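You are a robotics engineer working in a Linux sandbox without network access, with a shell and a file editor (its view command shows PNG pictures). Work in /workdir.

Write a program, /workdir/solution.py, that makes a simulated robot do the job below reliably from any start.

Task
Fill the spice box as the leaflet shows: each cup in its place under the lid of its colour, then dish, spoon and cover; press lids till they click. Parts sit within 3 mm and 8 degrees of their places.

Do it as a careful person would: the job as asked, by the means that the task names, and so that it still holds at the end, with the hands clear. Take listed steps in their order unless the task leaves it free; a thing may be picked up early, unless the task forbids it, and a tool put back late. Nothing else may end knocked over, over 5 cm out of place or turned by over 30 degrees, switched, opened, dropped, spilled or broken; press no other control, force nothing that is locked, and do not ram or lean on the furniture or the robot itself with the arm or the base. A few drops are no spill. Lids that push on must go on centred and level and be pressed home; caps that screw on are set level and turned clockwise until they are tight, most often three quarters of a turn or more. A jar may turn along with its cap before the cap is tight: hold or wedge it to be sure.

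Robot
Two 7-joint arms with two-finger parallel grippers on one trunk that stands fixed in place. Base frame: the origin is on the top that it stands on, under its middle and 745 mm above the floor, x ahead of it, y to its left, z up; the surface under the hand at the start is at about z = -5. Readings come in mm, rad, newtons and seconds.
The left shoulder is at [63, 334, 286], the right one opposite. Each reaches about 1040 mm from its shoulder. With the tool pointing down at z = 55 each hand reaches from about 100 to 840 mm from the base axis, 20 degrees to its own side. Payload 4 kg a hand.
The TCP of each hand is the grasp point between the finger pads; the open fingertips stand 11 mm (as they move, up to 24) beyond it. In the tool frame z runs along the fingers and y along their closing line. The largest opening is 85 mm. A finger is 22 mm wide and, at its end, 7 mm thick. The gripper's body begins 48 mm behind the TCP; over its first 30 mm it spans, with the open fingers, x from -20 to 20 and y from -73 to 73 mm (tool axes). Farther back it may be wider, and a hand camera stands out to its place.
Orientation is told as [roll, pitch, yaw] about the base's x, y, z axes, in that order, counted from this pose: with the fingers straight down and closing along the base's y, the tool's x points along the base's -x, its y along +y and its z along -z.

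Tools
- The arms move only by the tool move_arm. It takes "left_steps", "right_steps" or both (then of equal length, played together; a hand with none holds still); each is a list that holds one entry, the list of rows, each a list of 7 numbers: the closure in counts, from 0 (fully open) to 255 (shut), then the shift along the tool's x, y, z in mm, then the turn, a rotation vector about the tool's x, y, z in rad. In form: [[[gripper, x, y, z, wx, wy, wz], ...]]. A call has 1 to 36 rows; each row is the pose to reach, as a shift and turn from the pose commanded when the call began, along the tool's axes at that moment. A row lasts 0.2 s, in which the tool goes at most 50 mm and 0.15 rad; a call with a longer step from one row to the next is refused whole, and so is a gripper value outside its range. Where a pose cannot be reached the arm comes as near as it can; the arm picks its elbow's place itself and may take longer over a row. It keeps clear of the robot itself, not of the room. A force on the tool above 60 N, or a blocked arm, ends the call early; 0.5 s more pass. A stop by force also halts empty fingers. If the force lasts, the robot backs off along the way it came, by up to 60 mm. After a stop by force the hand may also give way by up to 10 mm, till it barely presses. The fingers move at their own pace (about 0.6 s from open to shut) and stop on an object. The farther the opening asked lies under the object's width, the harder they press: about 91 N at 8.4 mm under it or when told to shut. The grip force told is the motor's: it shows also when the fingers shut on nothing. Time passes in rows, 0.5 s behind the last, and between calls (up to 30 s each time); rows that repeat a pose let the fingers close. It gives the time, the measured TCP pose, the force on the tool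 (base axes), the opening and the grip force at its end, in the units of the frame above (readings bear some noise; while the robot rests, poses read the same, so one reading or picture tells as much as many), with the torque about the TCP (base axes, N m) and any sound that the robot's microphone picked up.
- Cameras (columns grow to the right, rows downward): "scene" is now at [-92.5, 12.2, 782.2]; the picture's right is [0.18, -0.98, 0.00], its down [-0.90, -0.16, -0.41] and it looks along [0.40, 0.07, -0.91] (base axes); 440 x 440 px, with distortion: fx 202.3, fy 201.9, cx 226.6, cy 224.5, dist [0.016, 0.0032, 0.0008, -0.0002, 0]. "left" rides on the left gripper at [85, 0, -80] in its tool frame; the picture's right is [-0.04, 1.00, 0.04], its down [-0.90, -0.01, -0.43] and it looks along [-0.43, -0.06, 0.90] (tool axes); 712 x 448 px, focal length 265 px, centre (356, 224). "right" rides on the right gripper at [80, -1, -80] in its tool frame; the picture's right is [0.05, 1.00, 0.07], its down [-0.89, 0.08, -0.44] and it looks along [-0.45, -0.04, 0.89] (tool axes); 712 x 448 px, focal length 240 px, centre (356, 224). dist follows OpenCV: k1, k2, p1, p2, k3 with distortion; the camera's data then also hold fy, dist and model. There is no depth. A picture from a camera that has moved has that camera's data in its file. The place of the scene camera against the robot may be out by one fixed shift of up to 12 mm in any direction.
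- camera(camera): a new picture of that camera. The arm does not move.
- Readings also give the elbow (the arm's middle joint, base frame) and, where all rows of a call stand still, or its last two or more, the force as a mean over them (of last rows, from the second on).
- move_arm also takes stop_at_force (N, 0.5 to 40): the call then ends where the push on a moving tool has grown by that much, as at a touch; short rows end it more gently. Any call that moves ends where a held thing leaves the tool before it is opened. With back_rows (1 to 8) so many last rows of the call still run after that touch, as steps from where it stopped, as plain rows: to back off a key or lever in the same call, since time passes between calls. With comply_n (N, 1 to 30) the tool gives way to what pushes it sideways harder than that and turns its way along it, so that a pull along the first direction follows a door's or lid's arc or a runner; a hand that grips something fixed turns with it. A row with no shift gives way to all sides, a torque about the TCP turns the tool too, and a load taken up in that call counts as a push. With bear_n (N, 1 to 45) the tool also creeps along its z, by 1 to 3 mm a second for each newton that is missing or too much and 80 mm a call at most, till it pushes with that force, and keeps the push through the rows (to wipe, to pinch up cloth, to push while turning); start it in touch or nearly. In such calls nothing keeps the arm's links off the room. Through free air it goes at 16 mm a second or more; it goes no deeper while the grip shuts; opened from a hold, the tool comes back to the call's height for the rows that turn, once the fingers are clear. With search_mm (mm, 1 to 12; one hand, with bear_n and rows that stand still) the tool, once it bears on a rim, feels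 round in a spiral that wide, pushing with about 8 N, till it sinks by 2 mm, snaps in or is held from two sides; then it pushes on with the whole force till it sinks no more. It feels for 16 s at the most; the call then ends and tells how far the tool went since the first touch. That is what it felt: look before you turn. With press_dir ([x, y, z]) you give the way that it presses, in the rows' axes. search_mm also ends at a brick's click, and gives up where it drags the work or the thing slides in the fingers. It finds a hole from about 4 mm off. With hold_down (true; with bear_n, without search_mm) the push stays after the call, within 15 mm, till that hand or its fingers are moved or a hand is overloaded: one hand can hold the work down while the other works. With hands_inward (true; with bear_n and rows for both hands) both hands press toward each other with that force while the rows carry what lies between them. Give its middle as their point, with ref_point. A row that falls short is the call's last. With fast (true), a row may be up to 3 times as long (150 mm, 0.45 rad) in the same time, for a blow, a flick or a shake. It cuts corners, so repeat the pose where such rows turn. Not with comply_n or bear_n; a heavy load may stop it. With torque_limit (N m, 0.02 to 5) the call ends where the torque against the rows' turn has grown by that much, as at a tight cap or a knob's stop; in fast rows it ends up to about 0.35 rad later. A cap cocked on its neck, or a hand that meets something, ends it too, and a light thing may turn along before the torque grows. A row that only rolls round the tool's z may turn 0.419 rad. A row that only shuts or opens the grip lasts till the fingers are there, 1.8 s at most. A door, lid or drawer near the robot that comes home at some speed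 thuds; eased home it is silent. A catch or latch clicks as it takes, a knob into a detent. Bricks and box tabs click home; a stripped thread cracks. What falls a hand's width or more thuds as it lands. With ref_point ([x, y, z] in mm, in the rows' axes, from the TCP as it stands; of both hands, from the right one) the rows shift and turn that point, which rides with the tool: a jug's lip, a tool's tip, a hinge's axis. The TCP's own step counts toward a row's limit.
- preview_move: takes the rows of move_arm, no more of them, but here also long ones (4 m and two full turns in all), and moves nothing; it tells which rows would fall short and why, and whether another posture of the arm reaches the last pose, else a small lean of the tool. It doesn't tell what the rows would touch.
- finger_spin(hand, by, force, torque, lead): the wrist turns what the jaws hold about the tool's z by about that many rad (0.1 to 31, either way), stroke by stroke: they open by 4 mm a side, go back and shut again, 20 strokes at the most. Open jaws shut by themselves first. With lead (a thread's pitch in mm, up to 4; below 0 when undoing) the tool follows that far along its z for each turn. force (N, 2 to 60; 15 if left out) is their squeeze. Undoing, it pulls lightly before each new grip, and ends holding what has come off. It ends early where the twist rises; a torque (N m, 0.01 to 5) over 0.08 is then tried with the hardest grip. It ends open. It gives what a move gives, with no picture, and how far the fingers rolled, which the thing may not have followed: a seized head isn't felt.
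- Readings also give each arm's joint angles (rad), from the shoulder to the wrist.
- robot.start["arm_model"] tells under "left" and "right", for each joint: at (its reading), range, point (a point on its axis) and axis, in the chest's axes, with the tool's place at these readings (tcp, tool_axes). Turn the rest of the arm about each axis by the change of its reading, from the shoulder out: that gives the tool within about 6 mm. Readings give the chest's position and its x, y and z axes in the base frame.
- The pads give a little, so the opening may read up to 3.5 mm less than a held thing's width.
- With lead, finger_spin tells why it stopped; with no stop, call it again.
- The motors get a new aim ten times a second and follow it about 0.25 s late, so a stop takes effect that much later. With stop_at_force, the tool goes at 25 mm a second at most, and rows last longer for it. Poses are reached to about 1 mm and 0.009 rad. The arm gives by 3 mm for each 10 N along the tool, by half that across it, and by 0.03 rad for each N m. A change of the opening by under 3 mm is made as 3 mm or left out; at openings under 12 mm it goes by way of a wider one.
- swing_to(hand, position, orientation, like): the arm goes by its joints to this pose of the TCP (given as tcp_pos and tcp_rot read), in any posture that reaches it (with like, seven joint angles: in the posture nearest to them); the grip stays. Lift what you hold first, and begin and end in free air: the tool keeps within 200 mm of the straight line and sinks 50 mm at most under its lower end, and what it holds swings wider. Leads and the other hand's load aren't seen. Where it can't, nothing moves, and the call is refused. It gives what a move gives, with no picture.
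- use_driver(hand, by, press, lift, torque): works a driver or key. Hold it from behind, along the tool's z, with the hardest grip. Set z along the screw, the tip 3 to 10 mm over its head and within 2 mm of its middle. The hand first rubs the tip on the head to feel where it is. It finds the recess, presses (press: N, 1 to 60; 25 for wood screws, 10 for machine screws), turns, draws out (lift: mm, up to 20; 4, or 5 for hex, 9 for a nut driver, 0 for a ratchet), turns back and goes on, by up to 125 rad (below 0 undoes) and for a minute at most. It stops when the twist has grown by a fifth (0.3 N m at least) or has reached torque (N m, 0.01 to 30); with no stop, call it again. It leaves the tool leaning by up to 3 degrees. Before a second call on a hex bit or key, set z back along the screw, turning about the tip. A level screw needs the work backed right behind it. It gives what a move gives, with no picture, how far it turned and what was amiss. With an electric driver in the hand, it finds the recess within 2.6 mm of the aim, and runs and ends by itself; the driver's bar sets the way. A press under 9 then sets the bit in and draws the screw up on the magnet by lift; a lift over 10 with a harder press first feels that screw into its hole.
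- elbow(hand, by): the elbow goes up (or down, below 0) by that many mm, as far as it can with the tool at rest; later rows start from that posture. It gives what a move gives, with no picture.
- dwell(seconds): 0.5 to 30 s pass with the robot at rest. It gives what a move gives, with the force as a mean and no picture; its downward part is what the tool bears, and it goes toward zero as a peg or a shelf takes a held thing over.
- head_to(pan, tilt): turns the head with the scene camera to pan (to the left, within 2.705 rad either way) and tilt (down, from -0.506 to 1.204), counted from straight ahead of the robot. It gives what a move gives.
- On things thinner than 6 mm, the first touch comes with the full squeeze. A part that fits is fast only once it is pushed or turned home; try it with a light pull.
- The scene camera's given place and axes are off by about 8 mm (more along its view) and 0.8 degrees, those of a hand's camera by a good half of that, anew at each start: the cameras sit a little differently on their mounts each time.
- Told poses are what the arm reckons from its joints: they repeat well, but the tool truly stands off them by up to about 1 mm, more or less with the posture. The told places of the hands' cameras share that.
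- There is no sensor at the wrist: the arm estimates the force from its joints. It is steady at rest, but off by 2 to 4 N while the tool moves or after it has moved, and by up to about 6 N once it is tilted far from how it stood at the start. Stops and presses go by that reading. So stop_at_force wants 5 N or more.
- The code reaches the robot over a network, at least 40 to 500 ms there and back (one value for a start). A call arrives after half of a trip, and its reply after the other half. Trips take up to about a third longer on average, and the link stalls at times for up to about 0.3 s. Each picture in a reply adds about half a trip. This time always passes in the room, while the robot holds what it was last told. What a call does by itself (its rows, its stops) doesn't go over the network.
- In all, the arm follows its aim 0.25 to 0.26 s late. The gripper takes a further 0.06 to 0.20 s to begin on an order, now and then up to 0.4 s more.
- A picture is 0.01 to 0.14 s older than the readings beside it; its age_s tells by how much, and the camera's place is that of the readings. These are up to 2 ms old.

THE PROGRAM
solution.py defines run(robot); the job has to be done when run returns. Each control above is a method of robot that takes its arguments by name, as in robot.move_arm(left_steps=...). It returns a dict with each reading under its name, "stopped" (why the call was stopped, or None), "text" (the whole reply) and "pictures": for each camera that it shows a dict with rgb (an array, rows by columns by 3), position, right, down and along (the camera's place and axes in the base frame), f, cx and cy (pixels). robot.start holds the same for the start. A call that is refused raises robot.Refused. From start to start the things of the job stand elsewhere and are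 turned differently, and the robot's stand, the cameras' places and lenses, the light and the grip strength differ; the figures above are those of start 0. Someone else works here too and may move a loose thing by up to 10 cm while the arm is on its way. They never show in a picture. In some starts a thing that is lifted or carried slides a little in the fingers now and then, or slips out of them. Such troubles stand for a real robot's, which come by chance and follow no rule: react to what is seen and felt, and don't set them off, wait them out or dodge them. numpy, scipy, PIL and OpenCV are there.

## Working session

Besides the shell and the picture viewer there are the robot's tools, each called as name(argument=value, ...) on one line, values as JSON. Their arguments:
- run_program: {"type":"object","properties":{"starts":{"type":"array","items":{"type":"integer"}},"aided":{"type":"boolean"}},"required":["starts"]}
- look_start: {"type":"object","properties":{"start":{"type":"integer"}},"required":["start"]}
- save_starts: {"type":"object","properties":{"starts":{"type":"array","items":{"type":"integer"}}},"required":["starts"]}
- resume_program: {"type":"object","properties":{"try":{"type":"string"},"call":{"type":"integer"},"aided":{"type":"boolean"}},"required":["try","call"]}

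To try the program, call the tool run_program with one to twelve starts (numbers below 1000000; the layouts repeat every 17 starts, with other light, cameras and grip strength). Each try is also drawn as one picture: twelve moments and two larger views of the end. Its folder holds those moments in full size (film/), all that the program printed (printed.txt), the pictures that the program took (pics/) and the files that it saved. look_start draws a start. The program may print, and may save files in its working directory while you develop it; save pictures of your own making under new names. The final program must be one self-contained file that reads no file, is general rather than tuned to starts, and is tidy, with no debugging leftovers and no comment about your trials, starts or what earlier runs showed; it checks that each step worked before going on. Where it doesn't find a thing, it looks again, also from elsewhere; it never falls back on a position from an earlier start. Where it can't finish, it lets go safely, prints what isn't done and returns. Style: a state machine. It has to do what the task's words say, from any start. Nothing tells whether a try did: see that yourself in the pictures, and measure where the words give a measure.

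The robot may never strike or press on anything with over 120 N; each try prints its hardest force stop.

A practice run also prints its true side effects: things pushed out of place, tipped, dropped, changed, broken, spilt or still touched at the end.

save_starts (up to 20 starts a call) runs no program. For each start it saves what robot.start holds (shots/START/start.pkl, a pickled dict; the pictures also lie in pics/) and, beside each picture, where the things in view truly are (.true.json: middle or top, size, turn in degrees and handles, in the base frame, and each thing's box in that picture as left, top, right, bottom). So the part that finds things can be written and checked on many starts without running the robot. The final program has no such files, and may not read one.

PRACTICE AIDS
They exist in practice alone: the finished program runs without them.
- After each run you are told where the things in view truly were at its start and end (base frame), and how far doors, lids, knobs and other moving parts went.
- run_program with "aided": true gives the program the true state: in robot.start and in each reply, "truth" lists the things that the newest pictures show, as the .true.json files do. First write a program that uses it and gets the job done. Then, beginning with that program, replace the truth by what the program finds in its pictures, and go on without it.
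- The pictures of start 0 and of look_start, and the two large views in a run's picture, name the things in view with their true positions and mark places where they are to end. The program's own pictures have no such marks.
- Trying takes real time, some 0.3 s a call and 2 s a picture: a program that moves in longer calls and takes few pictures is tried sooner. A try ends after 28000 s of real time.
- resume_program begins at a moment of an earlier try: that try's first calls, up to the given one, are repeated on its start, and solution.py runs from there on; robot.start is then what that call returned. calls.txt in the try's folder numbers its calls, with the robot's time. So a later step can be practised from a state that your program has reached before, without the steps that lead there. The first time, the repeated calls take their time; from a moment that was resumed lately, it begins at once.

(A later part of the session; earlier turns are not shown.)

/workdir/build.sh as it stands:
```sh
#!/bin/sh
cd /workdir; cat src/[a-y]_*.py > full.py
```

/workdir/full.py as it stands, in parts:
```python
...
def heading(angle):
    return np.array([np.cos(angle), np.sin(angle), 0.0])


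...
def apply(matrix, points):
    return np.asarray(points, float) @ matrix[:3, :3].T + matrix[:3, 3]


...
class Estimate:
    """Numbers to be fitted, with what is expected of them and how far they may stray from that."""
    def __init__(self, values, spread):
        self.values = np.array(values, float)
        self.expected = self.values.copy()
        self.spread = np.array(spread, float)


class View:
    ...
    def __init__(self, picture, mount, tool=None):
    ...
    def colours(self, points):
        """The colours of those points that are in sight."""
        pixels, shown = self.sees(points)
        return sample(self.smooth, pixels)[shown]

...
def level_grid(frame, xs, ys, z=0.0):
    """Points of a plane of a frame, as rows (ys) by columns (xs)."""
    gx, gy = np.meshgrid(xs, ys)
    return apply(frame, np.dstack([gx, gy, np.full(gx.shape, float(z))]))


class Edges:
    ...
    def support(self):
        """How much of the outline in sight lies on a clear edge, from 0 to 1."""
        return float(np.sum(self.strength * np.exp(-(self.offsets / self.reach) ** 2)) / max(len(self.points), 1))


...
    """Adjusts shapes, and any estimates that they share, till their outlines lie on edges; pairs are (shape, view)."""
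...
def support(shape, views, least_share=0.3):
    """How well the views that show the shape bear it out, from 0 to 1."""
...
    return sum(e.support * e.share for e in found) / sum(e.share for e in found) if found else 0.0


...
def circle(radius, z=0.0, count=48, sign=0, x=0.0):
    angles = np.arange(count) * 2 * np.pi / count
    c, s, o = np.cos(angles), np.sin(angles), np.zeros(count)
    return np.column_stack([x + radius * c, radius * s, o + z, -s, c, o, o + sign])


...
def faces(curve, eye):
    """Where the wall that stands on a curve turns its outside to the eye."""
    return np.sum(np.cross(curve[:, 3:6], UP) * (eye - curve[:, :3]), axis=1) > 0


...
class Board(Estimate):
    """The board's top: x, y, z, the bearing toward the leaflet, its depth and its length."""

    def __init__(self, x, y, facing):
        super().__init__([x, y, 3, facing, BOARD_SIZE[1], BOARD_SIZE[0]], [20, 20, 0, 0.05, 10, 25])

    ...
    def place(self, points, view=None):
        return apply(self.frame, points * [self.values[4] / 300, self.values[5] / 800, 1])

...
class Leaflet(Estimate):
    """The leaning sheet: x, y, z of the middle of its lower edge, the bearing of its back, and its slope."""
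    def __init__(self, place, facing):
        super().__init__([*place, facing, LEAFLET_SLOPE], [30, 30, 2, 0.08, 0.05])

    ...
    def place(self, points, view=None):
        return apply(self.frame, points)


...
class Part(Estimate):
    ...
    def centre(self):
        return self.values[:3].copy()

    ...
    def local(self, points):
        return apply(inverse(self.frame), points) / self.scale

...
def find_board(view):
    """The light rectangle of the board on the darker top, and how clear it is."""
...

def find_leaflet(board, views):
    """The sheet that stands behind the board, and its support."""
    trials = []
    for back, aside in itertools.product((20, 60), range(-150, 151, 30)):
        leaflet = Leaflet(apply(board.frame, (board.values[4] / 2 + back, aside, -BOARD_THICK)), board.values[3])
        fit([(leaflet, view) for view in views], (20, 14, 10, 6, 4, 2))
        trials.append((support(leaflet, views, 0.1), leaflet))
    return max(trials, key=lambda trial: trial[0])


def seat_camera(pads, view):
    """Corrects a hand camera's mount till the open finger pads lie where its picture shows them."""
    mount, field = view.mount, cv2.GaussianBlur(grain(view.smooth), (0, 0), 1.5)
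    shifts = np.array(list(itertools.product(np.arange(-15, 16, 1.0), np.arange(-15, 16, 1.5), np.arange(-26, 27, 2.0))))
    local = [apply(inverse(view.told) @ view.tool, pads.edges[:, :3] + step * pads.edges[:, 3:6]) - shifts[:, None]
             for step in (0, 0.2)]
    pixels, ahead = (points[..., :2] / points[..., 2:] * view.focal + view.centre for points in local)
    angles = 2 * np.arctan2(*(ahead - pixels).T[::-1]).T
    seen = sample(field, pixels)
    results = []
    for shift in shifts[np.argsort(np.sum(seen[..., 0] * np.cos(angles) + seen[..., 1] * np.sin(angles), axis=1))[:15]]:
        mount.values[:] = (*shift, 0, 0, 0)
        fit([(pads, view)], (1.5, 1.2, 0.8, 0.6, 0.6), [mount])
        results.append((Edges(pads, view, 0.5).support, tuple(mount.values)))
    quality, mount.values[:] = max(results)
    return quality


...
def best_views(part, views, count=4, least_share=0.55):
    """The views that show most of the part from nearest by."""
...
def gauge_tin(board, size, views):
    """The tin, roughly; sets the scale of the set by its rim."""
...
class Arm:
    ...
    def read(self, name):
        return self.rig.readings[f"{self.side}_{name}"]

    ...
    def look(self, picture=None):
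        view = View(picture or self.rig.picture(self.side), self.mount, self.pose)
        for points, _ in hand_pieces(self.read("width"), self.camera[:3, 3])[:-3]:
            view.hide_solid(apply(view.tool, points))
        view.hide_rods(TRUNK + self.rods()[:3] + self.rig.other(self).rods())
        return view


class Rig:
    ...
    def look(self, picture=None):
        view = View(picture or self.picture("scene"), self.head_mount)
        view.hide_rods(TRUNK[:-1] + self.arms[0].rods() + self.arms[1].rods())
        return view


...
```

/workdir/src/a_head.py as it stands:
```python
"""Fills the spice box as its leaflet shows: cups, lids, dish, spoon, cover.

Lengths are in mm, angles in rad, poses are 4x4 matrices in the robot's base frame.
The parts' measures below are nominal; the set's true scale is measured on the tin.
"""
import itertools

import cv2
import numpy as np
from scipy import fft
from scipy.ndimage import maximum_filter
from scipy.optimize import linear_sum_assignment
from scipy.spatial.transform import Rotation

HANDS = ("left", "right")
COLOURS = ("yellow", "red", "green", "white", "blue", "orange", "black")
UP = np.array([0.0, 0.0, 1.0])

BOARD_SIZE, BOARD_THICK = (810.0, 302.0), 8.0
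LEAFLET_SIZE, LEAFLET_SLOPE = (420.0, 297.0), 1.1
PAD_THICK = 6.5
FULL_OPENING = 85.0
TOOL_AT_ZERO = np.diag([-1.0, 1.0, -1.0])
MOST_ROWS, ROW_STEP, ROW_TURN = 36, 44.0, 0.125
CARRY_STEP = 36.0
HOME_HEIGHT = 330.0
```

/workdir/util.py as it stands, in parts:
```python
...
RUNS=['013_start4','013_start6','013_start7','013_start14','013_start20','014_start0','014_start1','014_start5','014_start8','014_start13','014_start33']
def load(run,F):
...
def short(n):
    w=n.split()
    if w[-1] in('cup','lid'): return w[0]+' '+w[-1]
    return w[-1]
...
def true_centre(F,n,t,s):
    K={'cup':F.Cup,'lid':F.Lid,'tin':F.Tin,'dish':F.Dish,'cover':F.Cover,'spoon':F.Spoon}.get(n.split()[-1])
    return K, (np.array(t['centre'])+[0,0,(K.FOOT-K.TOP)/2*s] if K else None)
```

View /workdir/tmp/a.png

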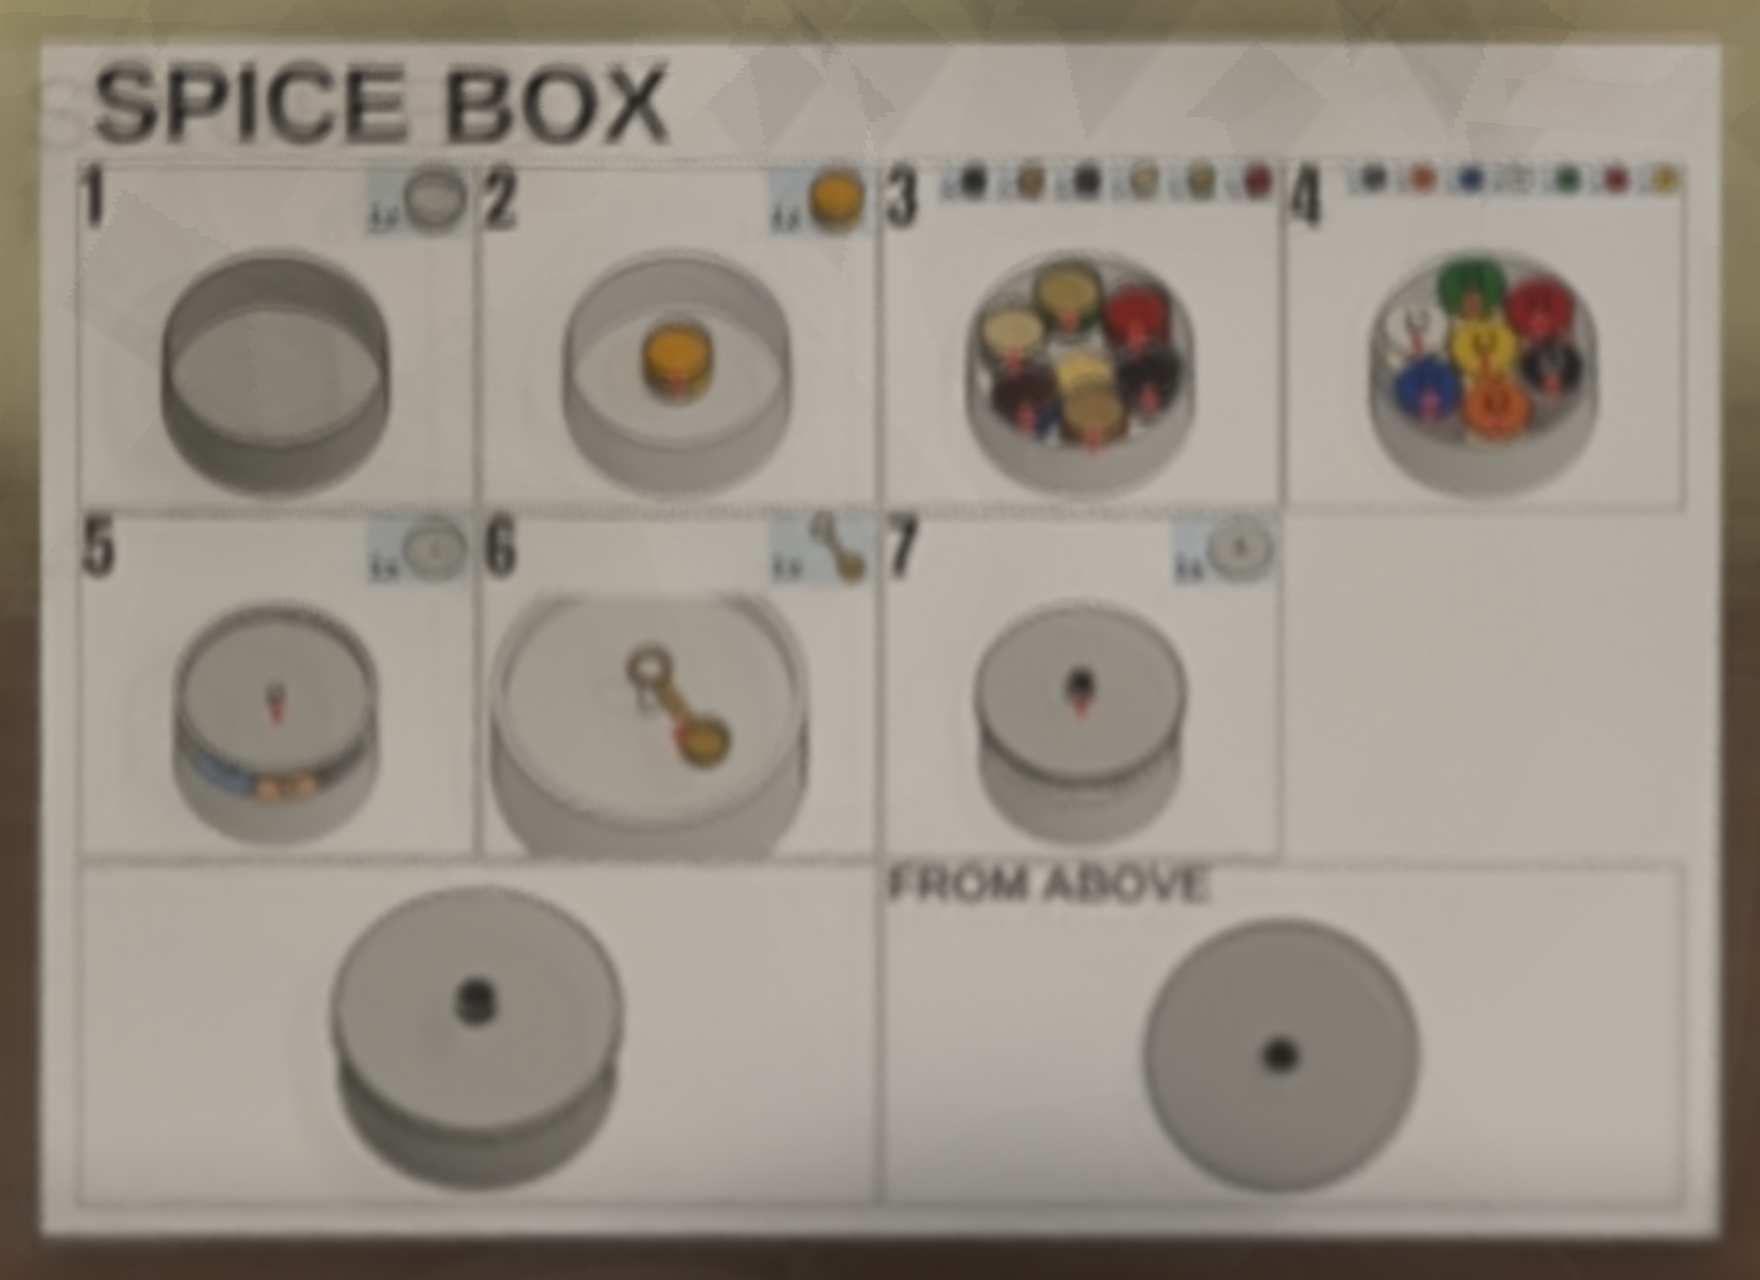

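```bash
cd /workdir && python - <<'E'
s=open('src/e_find.py').read()
s=s.replace(s[s.index("def find_leaflet("):s.index("def seat_camera(")],'''def best_fit(trials, views, reaches):
    """Fits each of these shapes; gives the one that the views bear out best, after its support."""
    for shape in trials:
        fit([(shape, view) for view in views], reaches)
    return max(((support(shape, views, 0.1), shape) for shape in trials), key=lambda pair: pair[0])


def refine_board(board, height, views):
    trials = [Board(*apply(board.frame, (x, y, 0))[:2], board.values[3], height)
              for x in (-24, 0, 24) for y in (-30, 0, 30)]
    return best_fit(trials, views, (20, 14, 10, 6, 4, 2))


def find_leaflet(board, views):
    """The sheet that stands behind the board."""
    trials = [Leaflet(apply(board.frame, (board.values[4] / 2 + 22, aside, 0)), board.values[3])
              for aside in range(-156, 157, 12)]
    return best_fit(trials, views, (14, 10, 6, 4, 2))


''')
open('src/e_find.py','w').write(s)
s=open('src/d_shapes.py').read()
s=s.replace("""    def __init__(self, x, y, facing):
        super().__init__([x, y, 3, facing,""","""    def __init__(self, x, y, facing, z=3.0):
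        super().__init__([x, y, z, facing,""").replace("[30, 30, 2, 0.08, 0.05]","[30, 30, 2, 0.08, 0.02]")
open('src/d_shapes.py','w').write(s)
s=open('src/a_head.py').read()
s=s.replace("297.0), 1.1","297.0), 1.045").replace("(810.0, 302.0)","(820.0, 301.0)")
open('src/a_head.py','w').write(s)
E
cat > t11.py <<'E'
from util import *
import full as F,time
from full import *
FE={}
for run in RUNS:
    L,rig,views,pads,T=load(run,F); s=T['spice tin']['size'][0]/162
    rig.readings=L[0][2]; board,q=find_board(rig.look(L[0][2]['pictures']['scene'])); size=Estimate([1.],[.05])
    tin=gauge_tin(board,size,views)
    fit([(tin,v) for v in best_views(tin,views,9)]+pads*3,(8,6,5,4,3,3,2,2,1.4,1),[size]+[a.mount for a in rig.arms])
    qb,board=refine_board(board,tin.centre[2]-70*tin.scale,views)
    q,lf=find_leaflet(board,views[:2]+views[-2:]); W={}; txt=''
    for a in rig.arms:
        w=[np.percentile(c,75,axis=0) for v in views if v.mount is a.mount for c in [v.colours(level_grid(lf.frame,np.arange(-200,200,10),np.arange(-140,140,10)))] if len(c)>150]
        W[a.mount]=np.median(w,0); txt+=f' {W[a.mount].round()} {np.round(np.mean(w,1))}'
    print(run,round(s,3),size.values.round(3),round(qb,2),round(q,2),txt)
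    for v in views: v.screens=[tin]
    for n,t in T.items():
        K,c=true_centre(F,n,t,s)
        if K in (Cup,Lid):
            p=K(size,c); fit([(p,v) for v in best_views(p,views)],(8,6,5,4,3,2,1.4,1)); vs=best_views(p,views)
            def med(f):
                c=np.concatenate([v.colours(p.place(f(p.local(v.eye))))/W[v.mount] for v in vs]); return np.median(c,0) if len(c) else np.full(3,np.nan)
            def wall(e):
                c=np.concatenate([circle(24.5,z,36) for z in (-10,-16,-22,-28)]); return c[faces(c,e*[.3,.3,1]),:3]
            top=lambda e:np.concatenate([circle(r,0,24) for r in ((13,17,21) if K is Lid else (4,8,12))])[:,:3]
            FE.setdefault(short(n),[]).append(med(top))
            if K is Cup: FE.setdefault(short(n)+' wall',[]).append(med(wall))
    for i,c in enumerate(COLOURS):
        o=np.array([151,73,0])+(i>0)*18.1*heading(np.radians(-20+60*i))*[1,.88,1]
        FE.setdefault(c+' print',[]).append(np.median(views[-1].colours(lf.place(o+circle(5.5,0,24)[:,:3])),0)/W[views[-1].mount])
pickle.dump(FE,open('tmp/fe.pkl','wb'))
rows=[]
for k in sorted(FE,key=lambda k:k.split()[1:]):
    v=np.array(FE[k]); print(k,np.nanmedian(v,0).round(2),int(np.isnan(v[:,0]).sum()) or '',end='; '); rows.append(np.pad(np.nan_to_num(v),((0,11-len(v)),(0,0))))
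cv2.imwrite('tmp/a.png',cv2.resize(np.clip(np.array(rows).transpose(1,0,2)[...,::-1]*200,0,255).astype(np.uint8),None,fx=24,fy=20,interpolation=cv2.INTER_NEAREST))
E
sh build.sh; python t11.py 2>&1 | grep -v -i warn
```

```text
013_start4 0.951 [0.952] 0.7 0.82  [167. 162. 144.] [188. 156. 160. 160. 149. 144.] [179. 163. 145.] [180. 155. 162. 163.]
013_start6 0.957 [0.96] 0.61 0.85  [193. 186. 175.] [198. 186. 185. 150. 165.] [167. 167. 161.] [165. 158. 185. 154. 167. 150. 166.]
013_start7 1.074 [1.072] 0.67 0.76  [172. 158. 145.] [159. 161. 157. 152.] [178. 176. 174.] [190. 173. 176.]
013_start14 1.031 [1.036] 0.58 0.77  [194. 183. 164.] [190. 188. 173. 161.] [208. 199. 189.] [196. 219. 190. 201.]
013_start20 1.068 [1.072] 0.66 0.83  [174. 170. 155.] [164. 167. 171. 166.] [190. 173. 165.] [161. 172. 180. 183.]
014_start0 0.932 [0.932] 0.73 0.73  [137. 134. 132.] [128. 139. 134.] [152. 144. 132.] [137. 158. 131. 148.]
014_start1 1.068 [1.07] 0.61 0.76  [166. 163. 157.] [150. 158. 164. 162. 173. 144. 164.] [161. 162. 138.] [156. 142. 154.]
014_start5 1.08 [1.084] 0.62 0.78  [207. 186. 172.] [195. 181.] [194. 194. 190.] [200. 193. 192. 176. 199.]
014_start8 1.012 [1.017] 0.6 0.7  [209. 201. 198.] [186. 203. 229. 179. 213.] [184. 193. 191.] [190. 189. 185.]
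014_start13 1.049 [1.05] 0.62 0.7  [171. 166. 159.] [166. 170. 160.] [179. 179. 167.] [159. 189. 175. 170. 185.]
014_start33 1.049 [1.049] 0.75 0.77  [180. 168. 157.] [154. 156. 177. 171. 168. 191. 168. 159.] [166. 163. 160.] [163. 152. 163. 169.]
yellow cup [0.81 0.58 0.18] ; red cup [0.55 0.22 0.17] ; green cup [0.69 0.63 0.43] ; white cup [0.7  0.64 0.5 ] ; blue cup [0.28 0.24 0.23] ; orange cup [0.62 0.54 0.41] ; black cup [0.18 0.17 0.15] ; yellow cup wall [0.47 0.39 0.13] ; red cup wall [0.42 0.17 0.1 ] ; green cup wall [0.19 0.28 0.13] ; white cup wall [0.52 0.51 0.44] ; blue cup wall [0.21 0.24 0.31] ; orange cup wall [0.49 0.27 0.09] ; black cup wall [0.2  0.17 0.12] ; yellow lid [0.97 0.84 0.27] ; red lid [0.69 0.21 0.18] ; green lid [0.28 0.53 0.31] ; white lid [1.02 1.04 1.06] ; blue lid [0.25 0.39 0.7 ] ; orange lid [0.96 0.52 0.22] ; black lid [0.25 0.25 0.25] ; yellow print [0.86 0.72 0.28] ; red print [0.63 0.25 0.24] ; green print [0.3  0.43 0.28] ; white print [0.89 0.87 0.84] ; blue print [0.26 0.32 0.51] ; orange print [0.8  0.44 0.25] ; black print [0.32 0.27 0.26] ; 
```

View /workdir/tmp/a.png

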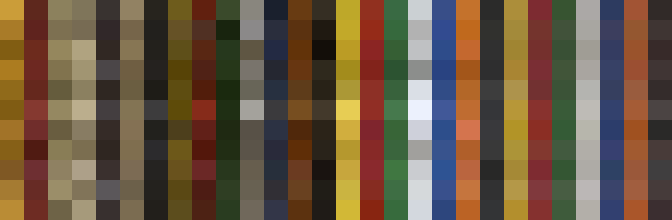

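```bash
cd /workdir && ls -la . src && cat src/a_head.py src/b_geom.py src/c_vision.py
```

```text
.:
total 180
drwxr-xr-x  8 agent agent  4096 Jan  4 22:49 .
drwxr-xr-x 22 root  root   4096 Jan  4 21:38 ..
-rwxr-xr-x  1 agent agent    52 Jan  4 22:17 build.sh
-rw-r--r--  1 agent agent  1043 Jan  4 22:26 dev_log.py
-rw-r--r--  1 agent agent  1783 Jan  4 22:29 exp1.py
-rw-r--r--  1 agent agent 45107 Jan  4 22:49 full.py
-rw-r--r--  1 agent agent  1623 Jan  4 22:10 lib0.py
drwxr-xr-x  2 agent agent  4096 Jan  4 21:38 pics
drwxr-xr-x 34 agent agent  4096 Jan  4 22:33 runs
drwxr-xr-x 39 agent agent  4096 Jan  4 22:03 shots
-rw-r--r--  1 agent agent 36279 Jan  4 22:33 solution.py
drwxr-xr-x  2 agent agent  4096 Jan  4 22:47 src
drwxr-xr-x  3 agent agent  4096 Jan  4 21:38 start0
-rw-r--r--  1 agent agent   965 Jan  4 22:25 t1.py
-rw-r--r--  1 agent agent  1027 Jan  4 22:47 t10.py
-rw-r--r--  1 agent agent  2381 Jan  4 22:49 t11.py
-rw-r--r--  1 agent agent  1330 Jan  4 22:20 t2.py
-rw-r--r--  1 agent agent   764 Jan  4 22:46 t3.py
-rw-r--r--  1 agent agent   724 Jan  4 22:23 t4.py
-rw-r--r--  1 agent agent  1683 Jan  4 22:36 t5.py
-rw-r--r--  1 agent agent  1293 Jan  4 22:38 t6.py
-rw-r--r--  1 agent agent  1231 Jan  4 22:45 t7.py
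-rw-r--r--  1 agent agent   547 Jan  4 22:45 t8.py
-rw-r--r--  1 agent agent   951 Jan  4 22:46 t9.py
drwxr-xr-x  2 agent agent  4096 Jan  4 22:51 tmp
-rw-r--r--  1 agent agent  2589 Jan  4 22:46 util.py

src:
total 72
drwxr-xr-x 2 agent agent 4096 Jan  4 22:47 .
drwxr-xr-x 8 agent agent 4096 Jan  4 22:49 ..
-rw-r--r-- 1 agent agent  849 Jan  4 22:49 a_head.py
-rw-r--r-- 1 agent agent 1739 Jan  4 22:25 b_geom.py
-rw-r--r-- 1 agent agent 9010 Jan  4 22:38 c_vision.py
-rw-r--r-- 1 agent agent 8080 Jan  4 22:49 d_shapes.py
-rw-r--r-- 1 agent agent 6966 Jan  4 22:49 e_find.py
-rw-r--r-- 1 agent agent 4177 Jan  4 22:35 f_body.py
-rw-r--r-- 1 agent agent 8843 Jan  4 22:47 g_arm.py
-rw-r--r-- 1 agent agent 5443 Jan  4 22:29 i_pilot.py
"""Fills the spice box as its leaflet shows: cups, lids, dish, spoon, cover.

Lengths are in mm, angles in rad, poses are 4x4 matrices in the robot's base frame.
The parts' measures below are nominal; the set's true scale is measured on the tin.
"""
import itertools

import cv2
import numpy as np
from scipy import fft
from scipy.ndimage import maximum_filter
from scipy.optimize import linear_sum_assignment
from scipy.spatial.transform import Rotation

HANDS = ("left", "right")
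COLOURS = ("yellow", "red", "green", "white", "blue", "orange", "black")
UP = np.array([0.0, 0.0, 1.0])

BOARD_SIZE, BOARD_THICK = (820.0, 301.0), 8.0
LEAFLET_SIZE, LEAFLET_SLOPE = (420.0, 297.0), 1.045
PAD_THICK = 6.5
FULL_OPENING = 85.0
TOOL_AT_ZERO = np.diag([-1.0, 1.0, -1.0])
MOST_ROWS, ROW_STEP, ROW_TURN = 36, 44.0, 0.125
CARRY_STEP = 36.0
HOME_HEIGHT = 330.0


# ---------------------------------------------------------------- geometry

def unit(v):
    v = np.asarray(v, float)
    return v / np.maximum(np.linalg.norm(v, axis=-1, keepdims=True), 1e-9)


def wrap(angle):
    return (angle + np.pi) % (2 * np.pi) - np.pi


def heading(angle):
    return np.array([np.cos(angle), np.sin(angle), 0.0])


def bearing(v):
    return float(np.arctan2(v[1], v[0]))


def flat_distance(a, b):
    return float(np.hypot(a[0] - b[0], a[1] - b[1]))


def turn(rotvec):
    return cv2.Rodrigues(np.asarray(rotvec, float))[0]


def turn_of(matrix):
    return Rotation.from_matrix(matrix).as_rotvec()


def turn_between(a, b):
    """The shortest rotation that takes direction a to direction b."""
    axis = np.cross(a, b)
    return turn(unit(axis) * np.arctan2(np.linalg.norm(axis), np.dot(a, b)))


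def pose(position=(0, 0, 0), rotation=None):
    matrix = np.eye(4)
    matrix[:3, 3] = position
    if rotation is not None:
        matrix[:3, :3] = rotation
    return matrix


def inverse(matrix):
    return pose(-matrix[:3, :3].T @ matrix[:3, 3], matrix[:3, :3].T)


def apply(matrix, points):
    return np.asarray(points, float) @ matrix[:3, :3].T + matrix[:3, 3]


def shifted(matrix, by):
    return pose(matrix[:3, 3] + by, matrix[:3, :3])


def angle_between(a, b):
    return float(np.arccos(np.clip((np.sum(a[:3, :3] * b[:3, :3]) - 1) / 2, -1, 1)))


def tilt_of(matrix):
    return float(np.arccos(np.clip(abs(matrix[2, 2]), 0, 1)))


def pointing_down(camera_side, lean=0.0):
    """Tool axes with the fingers down and the camera toward a bearing; lean swings the fingers that way."""
    x = heading(camera_side)
    return np.column_stack([x, np.cross(-UP, x), -UP]) @ turn([0, lean, 0])


# ---------------------------------------------------------------- pictures and outline fitting

class Estimate:
    """Numbers to be fitted, with what is expected of them and how far they may stray from that."""

    def __init__(self, values, spread):
        self.values = np.array(values, float)
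        self.expected = self.values.copy()
        self.spread = np.array(spread, float)


class View:
    """A picture, freed of lens distortion, with its camera."""

    def __init__(self, picture, mount, tool=None):
        self.focal = np.array([picture["f"], picture.get("fy") or picture["f"]], float)
        self.centre = np.array([picture["cx"], picture["cy"]], float) - 0.5
        self.rgb = np.ascontiguousarray(picture["rgb"][..., :3])
        valid = np.full(self.rgb.shape[:2], 255, np.uint8)
        if picture.get("dist") is not None:
            lens = np.array([[self.focal[0], 0, self.centre[0]], [0, self.focal[1], self.centre[1]], [0, 0, 1]])
            self.rgb, valid = (cv2.undistort(x, lens, np.asarray(picture["dist"], float)) for x in (self.rgb, valid))
        self.smooth = cv2.GaussianBlur(self.rgb.astype(np.float32), (0, 0), 0.6)
        axes = np.column_stack([picture["right"], picture["down"], picture["along"]])
        self.told = pose(picture["position"], turn(turn_of(axes)))
        self.mount = mount
        self.tool = tool
        self.screens = []
        self.sight = np.float32(1e4) * (cv2.erode(valid, np.ones((7, 7)), borderValue=0) == 255)

    @property
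    def pose(self):
        """The camera's pose, corrected by how it sits on its mount."""
        return self.told @ pose(self.mount.values[:3], turn(self.mount.values[3:]))

    @property
    def eye(self):
        return apply(self.told, self.mount.values[:3])

    def project(self, points):
        local = apply(inverse(self.pose), points)
        depth = local[..., 2:]
        return np.where(depth > 5, local[..., :2] / np.maximum(depth, 5) * self.focal + self.centre, -1e4)

    def sees(self, points):
        """The pixels of these points, and which of the points are in sight."""
        pixels = self.project(points)
        sight = sample(self.sight, pixels, cv2.INTER_NEAREST, cv2.BORDER_CONSTANT)
        shown = sight > np.linalg.norm(points - self.eye, axis=-1)
        for screen in self.screens:
            shown &= ~screen.hides(points, self.eye)
        return pixels, shown

    def colours(self, points):
        """The colours of those points that are in sight."""
        pixels, shown = self.sees(points)
        return sample(self.smooth, pixels)[shown]

    def hide_solid(self, points):
        """Ends the sight where the convex body spanned by these points stands before the lens."""
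        pixels = self.project(points)
        pixels = pixels[np.abs(pixels).max(axis=1) < 5e3]
        if len(pixels) >= 3:
            hull = cv2.convexHull(np.round(pixels).astype(np.int32))
            cv2.fillConvexPoly(self.sight, hull, 0)
            cv2.polylines(self.sight, [hull], True, 0, 7)

    def hide_rods(self, rods):
        """Ends the sight at these rods."""
        rows, columns = self.sight.shape
        grid = np.dstack(np.meshgrid(np.arange(1.5, columns, 4), np.arange(1.5, rows, 4)))
        rays = unit(np.dstack([(grid - self.centre) / self.focal, np.ones(grid.shape[:2])])) @ self.pose[:3, :3].T
        sight = np.full(rays.shape[:2], 1e4, np.float32)
        for rod in rods:
            for centre in rod.beads()[:, :3] - self.eye:
                along = rays @ centre
                hit = (along > 0) & (centre @ centre - along ** 2 < rod.radius ** 2)
                sight[hit] = np.minimum(sight[hit], along[hit])
        np.minimum(self.sight, cv2.resize(sight, (columns, rows), interpolation=cv2.INTER_NEAREST), out=self.sight)


def sample(image, pixels, mode=cv2.INTER_LINEAR, border=cv2.BORDER_REPLICATE):
    shape = pixels.shape[:-1] + image.shape[2:]
    if pixels.size == 0:
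        return np.zeros(shape, image.dtype)
    grid = np.clip(pixels, -2e4, 2e4).astype(np.float32).reshape(-1, pixels.shape[-2], 2)
    return cv2.remap(image, grid, None, mode, borderMode=border).reshape(shape)


def grain(image):
    """The direction of a picture's edges as the cosine and sine of twice their normal's angle; weak edges fade."""
    tone = np.log(image + 25)
    gx, gy = cv2.Sobel(tone, cv2.CV_32F, 1, 0) / 8, cv2.Sobel(tone, cv2.CV_32F, 0, 1) / 8
    xx, yy, xy = (np.sum(product, axis=2) for product in (gx * gx, gy * gy, gx * gy))
    return np.dstack([xx - yy, 2 * xy]) / (xx + yy + 0.05 ** 2)[..., None]


def level_grid(frame, xs, ys, z=0.0):
    """Points of a plane of a frame, as rows (ys) by columns (xs)."""
    gx, gy = np.meshgrid(xs, ys)
    return apply(frame, np.dstack([gx, gy, np.full(gx.shape, float(z))]))


class Edges:
    """For each point of a shape's outline that a view shows, the likeliest edge within reach (mm)."""

    def __init__(self, shape, view, reach):
        curve = shape.outline(view)
        placed = shape.place(curve[:, :3], view)
        pixels, shown = view.sees(placed)
        self.reach = reach = max(1.5, reach * view.focal[0] / np.linalg.norm(placed.mean(axis=0) - view.eye))
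        self.share = shown.mean()
        curve, pixels = curve[shown], pixels[shown]
        self.points = curve[:, :3]
        along = unit(view.project(shape.place(self.points + 0.2 * curve[:, 3:6], view)) - pixels)
        self.normals = along[:, ::-1] * [1, -1]
        steps = np.arange(-np.ceil(2 * reach) - 11, np.ceil(2 * reach) + 12) / 2
        lines = pixels[:, None] + steps[:, None] * self.normals[:, None]
        before, mid, after = (sample(view.smooth, lines + k * along[:, None], cv2.INTER_CUBIC) for k in (-1, 0, 1))
        profile = (before + mid + after) / 3
        level = profile.mean(axis=(1, 2))[:, None] + 25
        change = profile[:, 2:] - profile[:, :-2]
        slope = np.linalg.norm(change, axis=2) / level
        crosswise = np.linalg.norm(after - before, axis=2)[:, 2:-2] / 2 / level
        low, top, high = slope[:, :-2], slope[:, 1:-1], slope[:, 2:]
        offsets = steps[2:-2] + 0.25 * (high - low) / np.maximum(2 * top - low - high, 1e-6)
        texture = 0.025 + 2 * np.percentile(slope, 35, axis=1, keepdims=True) if len(slope) else 0
        strength = (top > low) * (top >= high) * (top ** 2 / (top ** 2 + 4 * crosswise ** 2 + texture ** 2)) ** 2
        strength *= change.sum(axis=2)[:, 1:-1] * curve[:, 6:] >= 0
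        best = np.argmax(strength * np.exp(-np.minimum((offsets / reach) ** 2, 50) * 1.5), axis=1)
        rows = np.arange(len(best))
        self.strength = strength[rows, best]
        self.offsets = np.where(self.strength > 0, offsets[rows, best], 0)
        self.pixels = pixels

    @property
    def support(self):
        """How much of the outline in sight lies on a clear edge, from 0 to 1."""
        return float(np.sum(self.strength * np.exp(-(self.offsets / self.reach) ** 2)) / max(len(self.points), 1))


def fit(pairs, reaches=(4, 3, 2, 1.4, 1, 1), shared=()):
    """Adjusts shapes, and any estimates that they share, till their outlines lie on edges; pairs are (shape, view)."""
    blocks = list(dict.fromkeys([shape for shape, _ in pairs] + list(shared)))
    free = {block: np.flatnonzero(block.spread > 0) for block in blocks}
    ends = np.cumsum([len(free[block]) for block in blocks])
    columns = {block: np.arange(end - len(free[block]), end) for block, end in zip(blocks, ends)}
    for reach in reaches if pairs else ():
        normal = np.eye(ends[-1])
        pull = np.concatenate([(b.expected - b.values)[free[b]] / b.spread[free[b]] for b in blocks])
        for shape, view in pairs:
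            edges = Edges(shape, view, reach)
            if len(edges.points) < 6:
                continue
            used = [shape, *shared]
            slopes = []
            for block in used:
                for i in free[block]:
                    block.values[i] += 1e-3 * block.spread[i]
                    moved = view.project(shape.place(edges.points, view)) - edges.pixels
                    block.values[i] -= 1e-3 * block.spread[i]
                    slopes.append((moved * edges.normals).sum(axis=1) * 1e3)
            slopes = np.array(slopes)
            weights = edges.strength / (1 + (2.5 * edges.offsets / edges.reach) ** 2)
            at = np.concatenate([columns[block] for block in used])
            normal[np.ix_(at, at)] += (slopes * weights) @ slopes.T
            pull[at] += (slopes * weights) @ edges.offsets
        step = np.linalg.solve(normal, pull)
        for block in blocks:
            block.values[free[block]] += step[columns[block]] * block.spread[free[block]]


def support(shape, views, least_share=0.3):
    """How well the views that show the shape bear it out, from 0 to 1."""
    found = [e for e in (Edges(shape, view, 1) for view in views) if e.share >= least_share]
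    return sum(e.support * e.share for e in found) / sum(e.share for e in found) if found else 0.0
```

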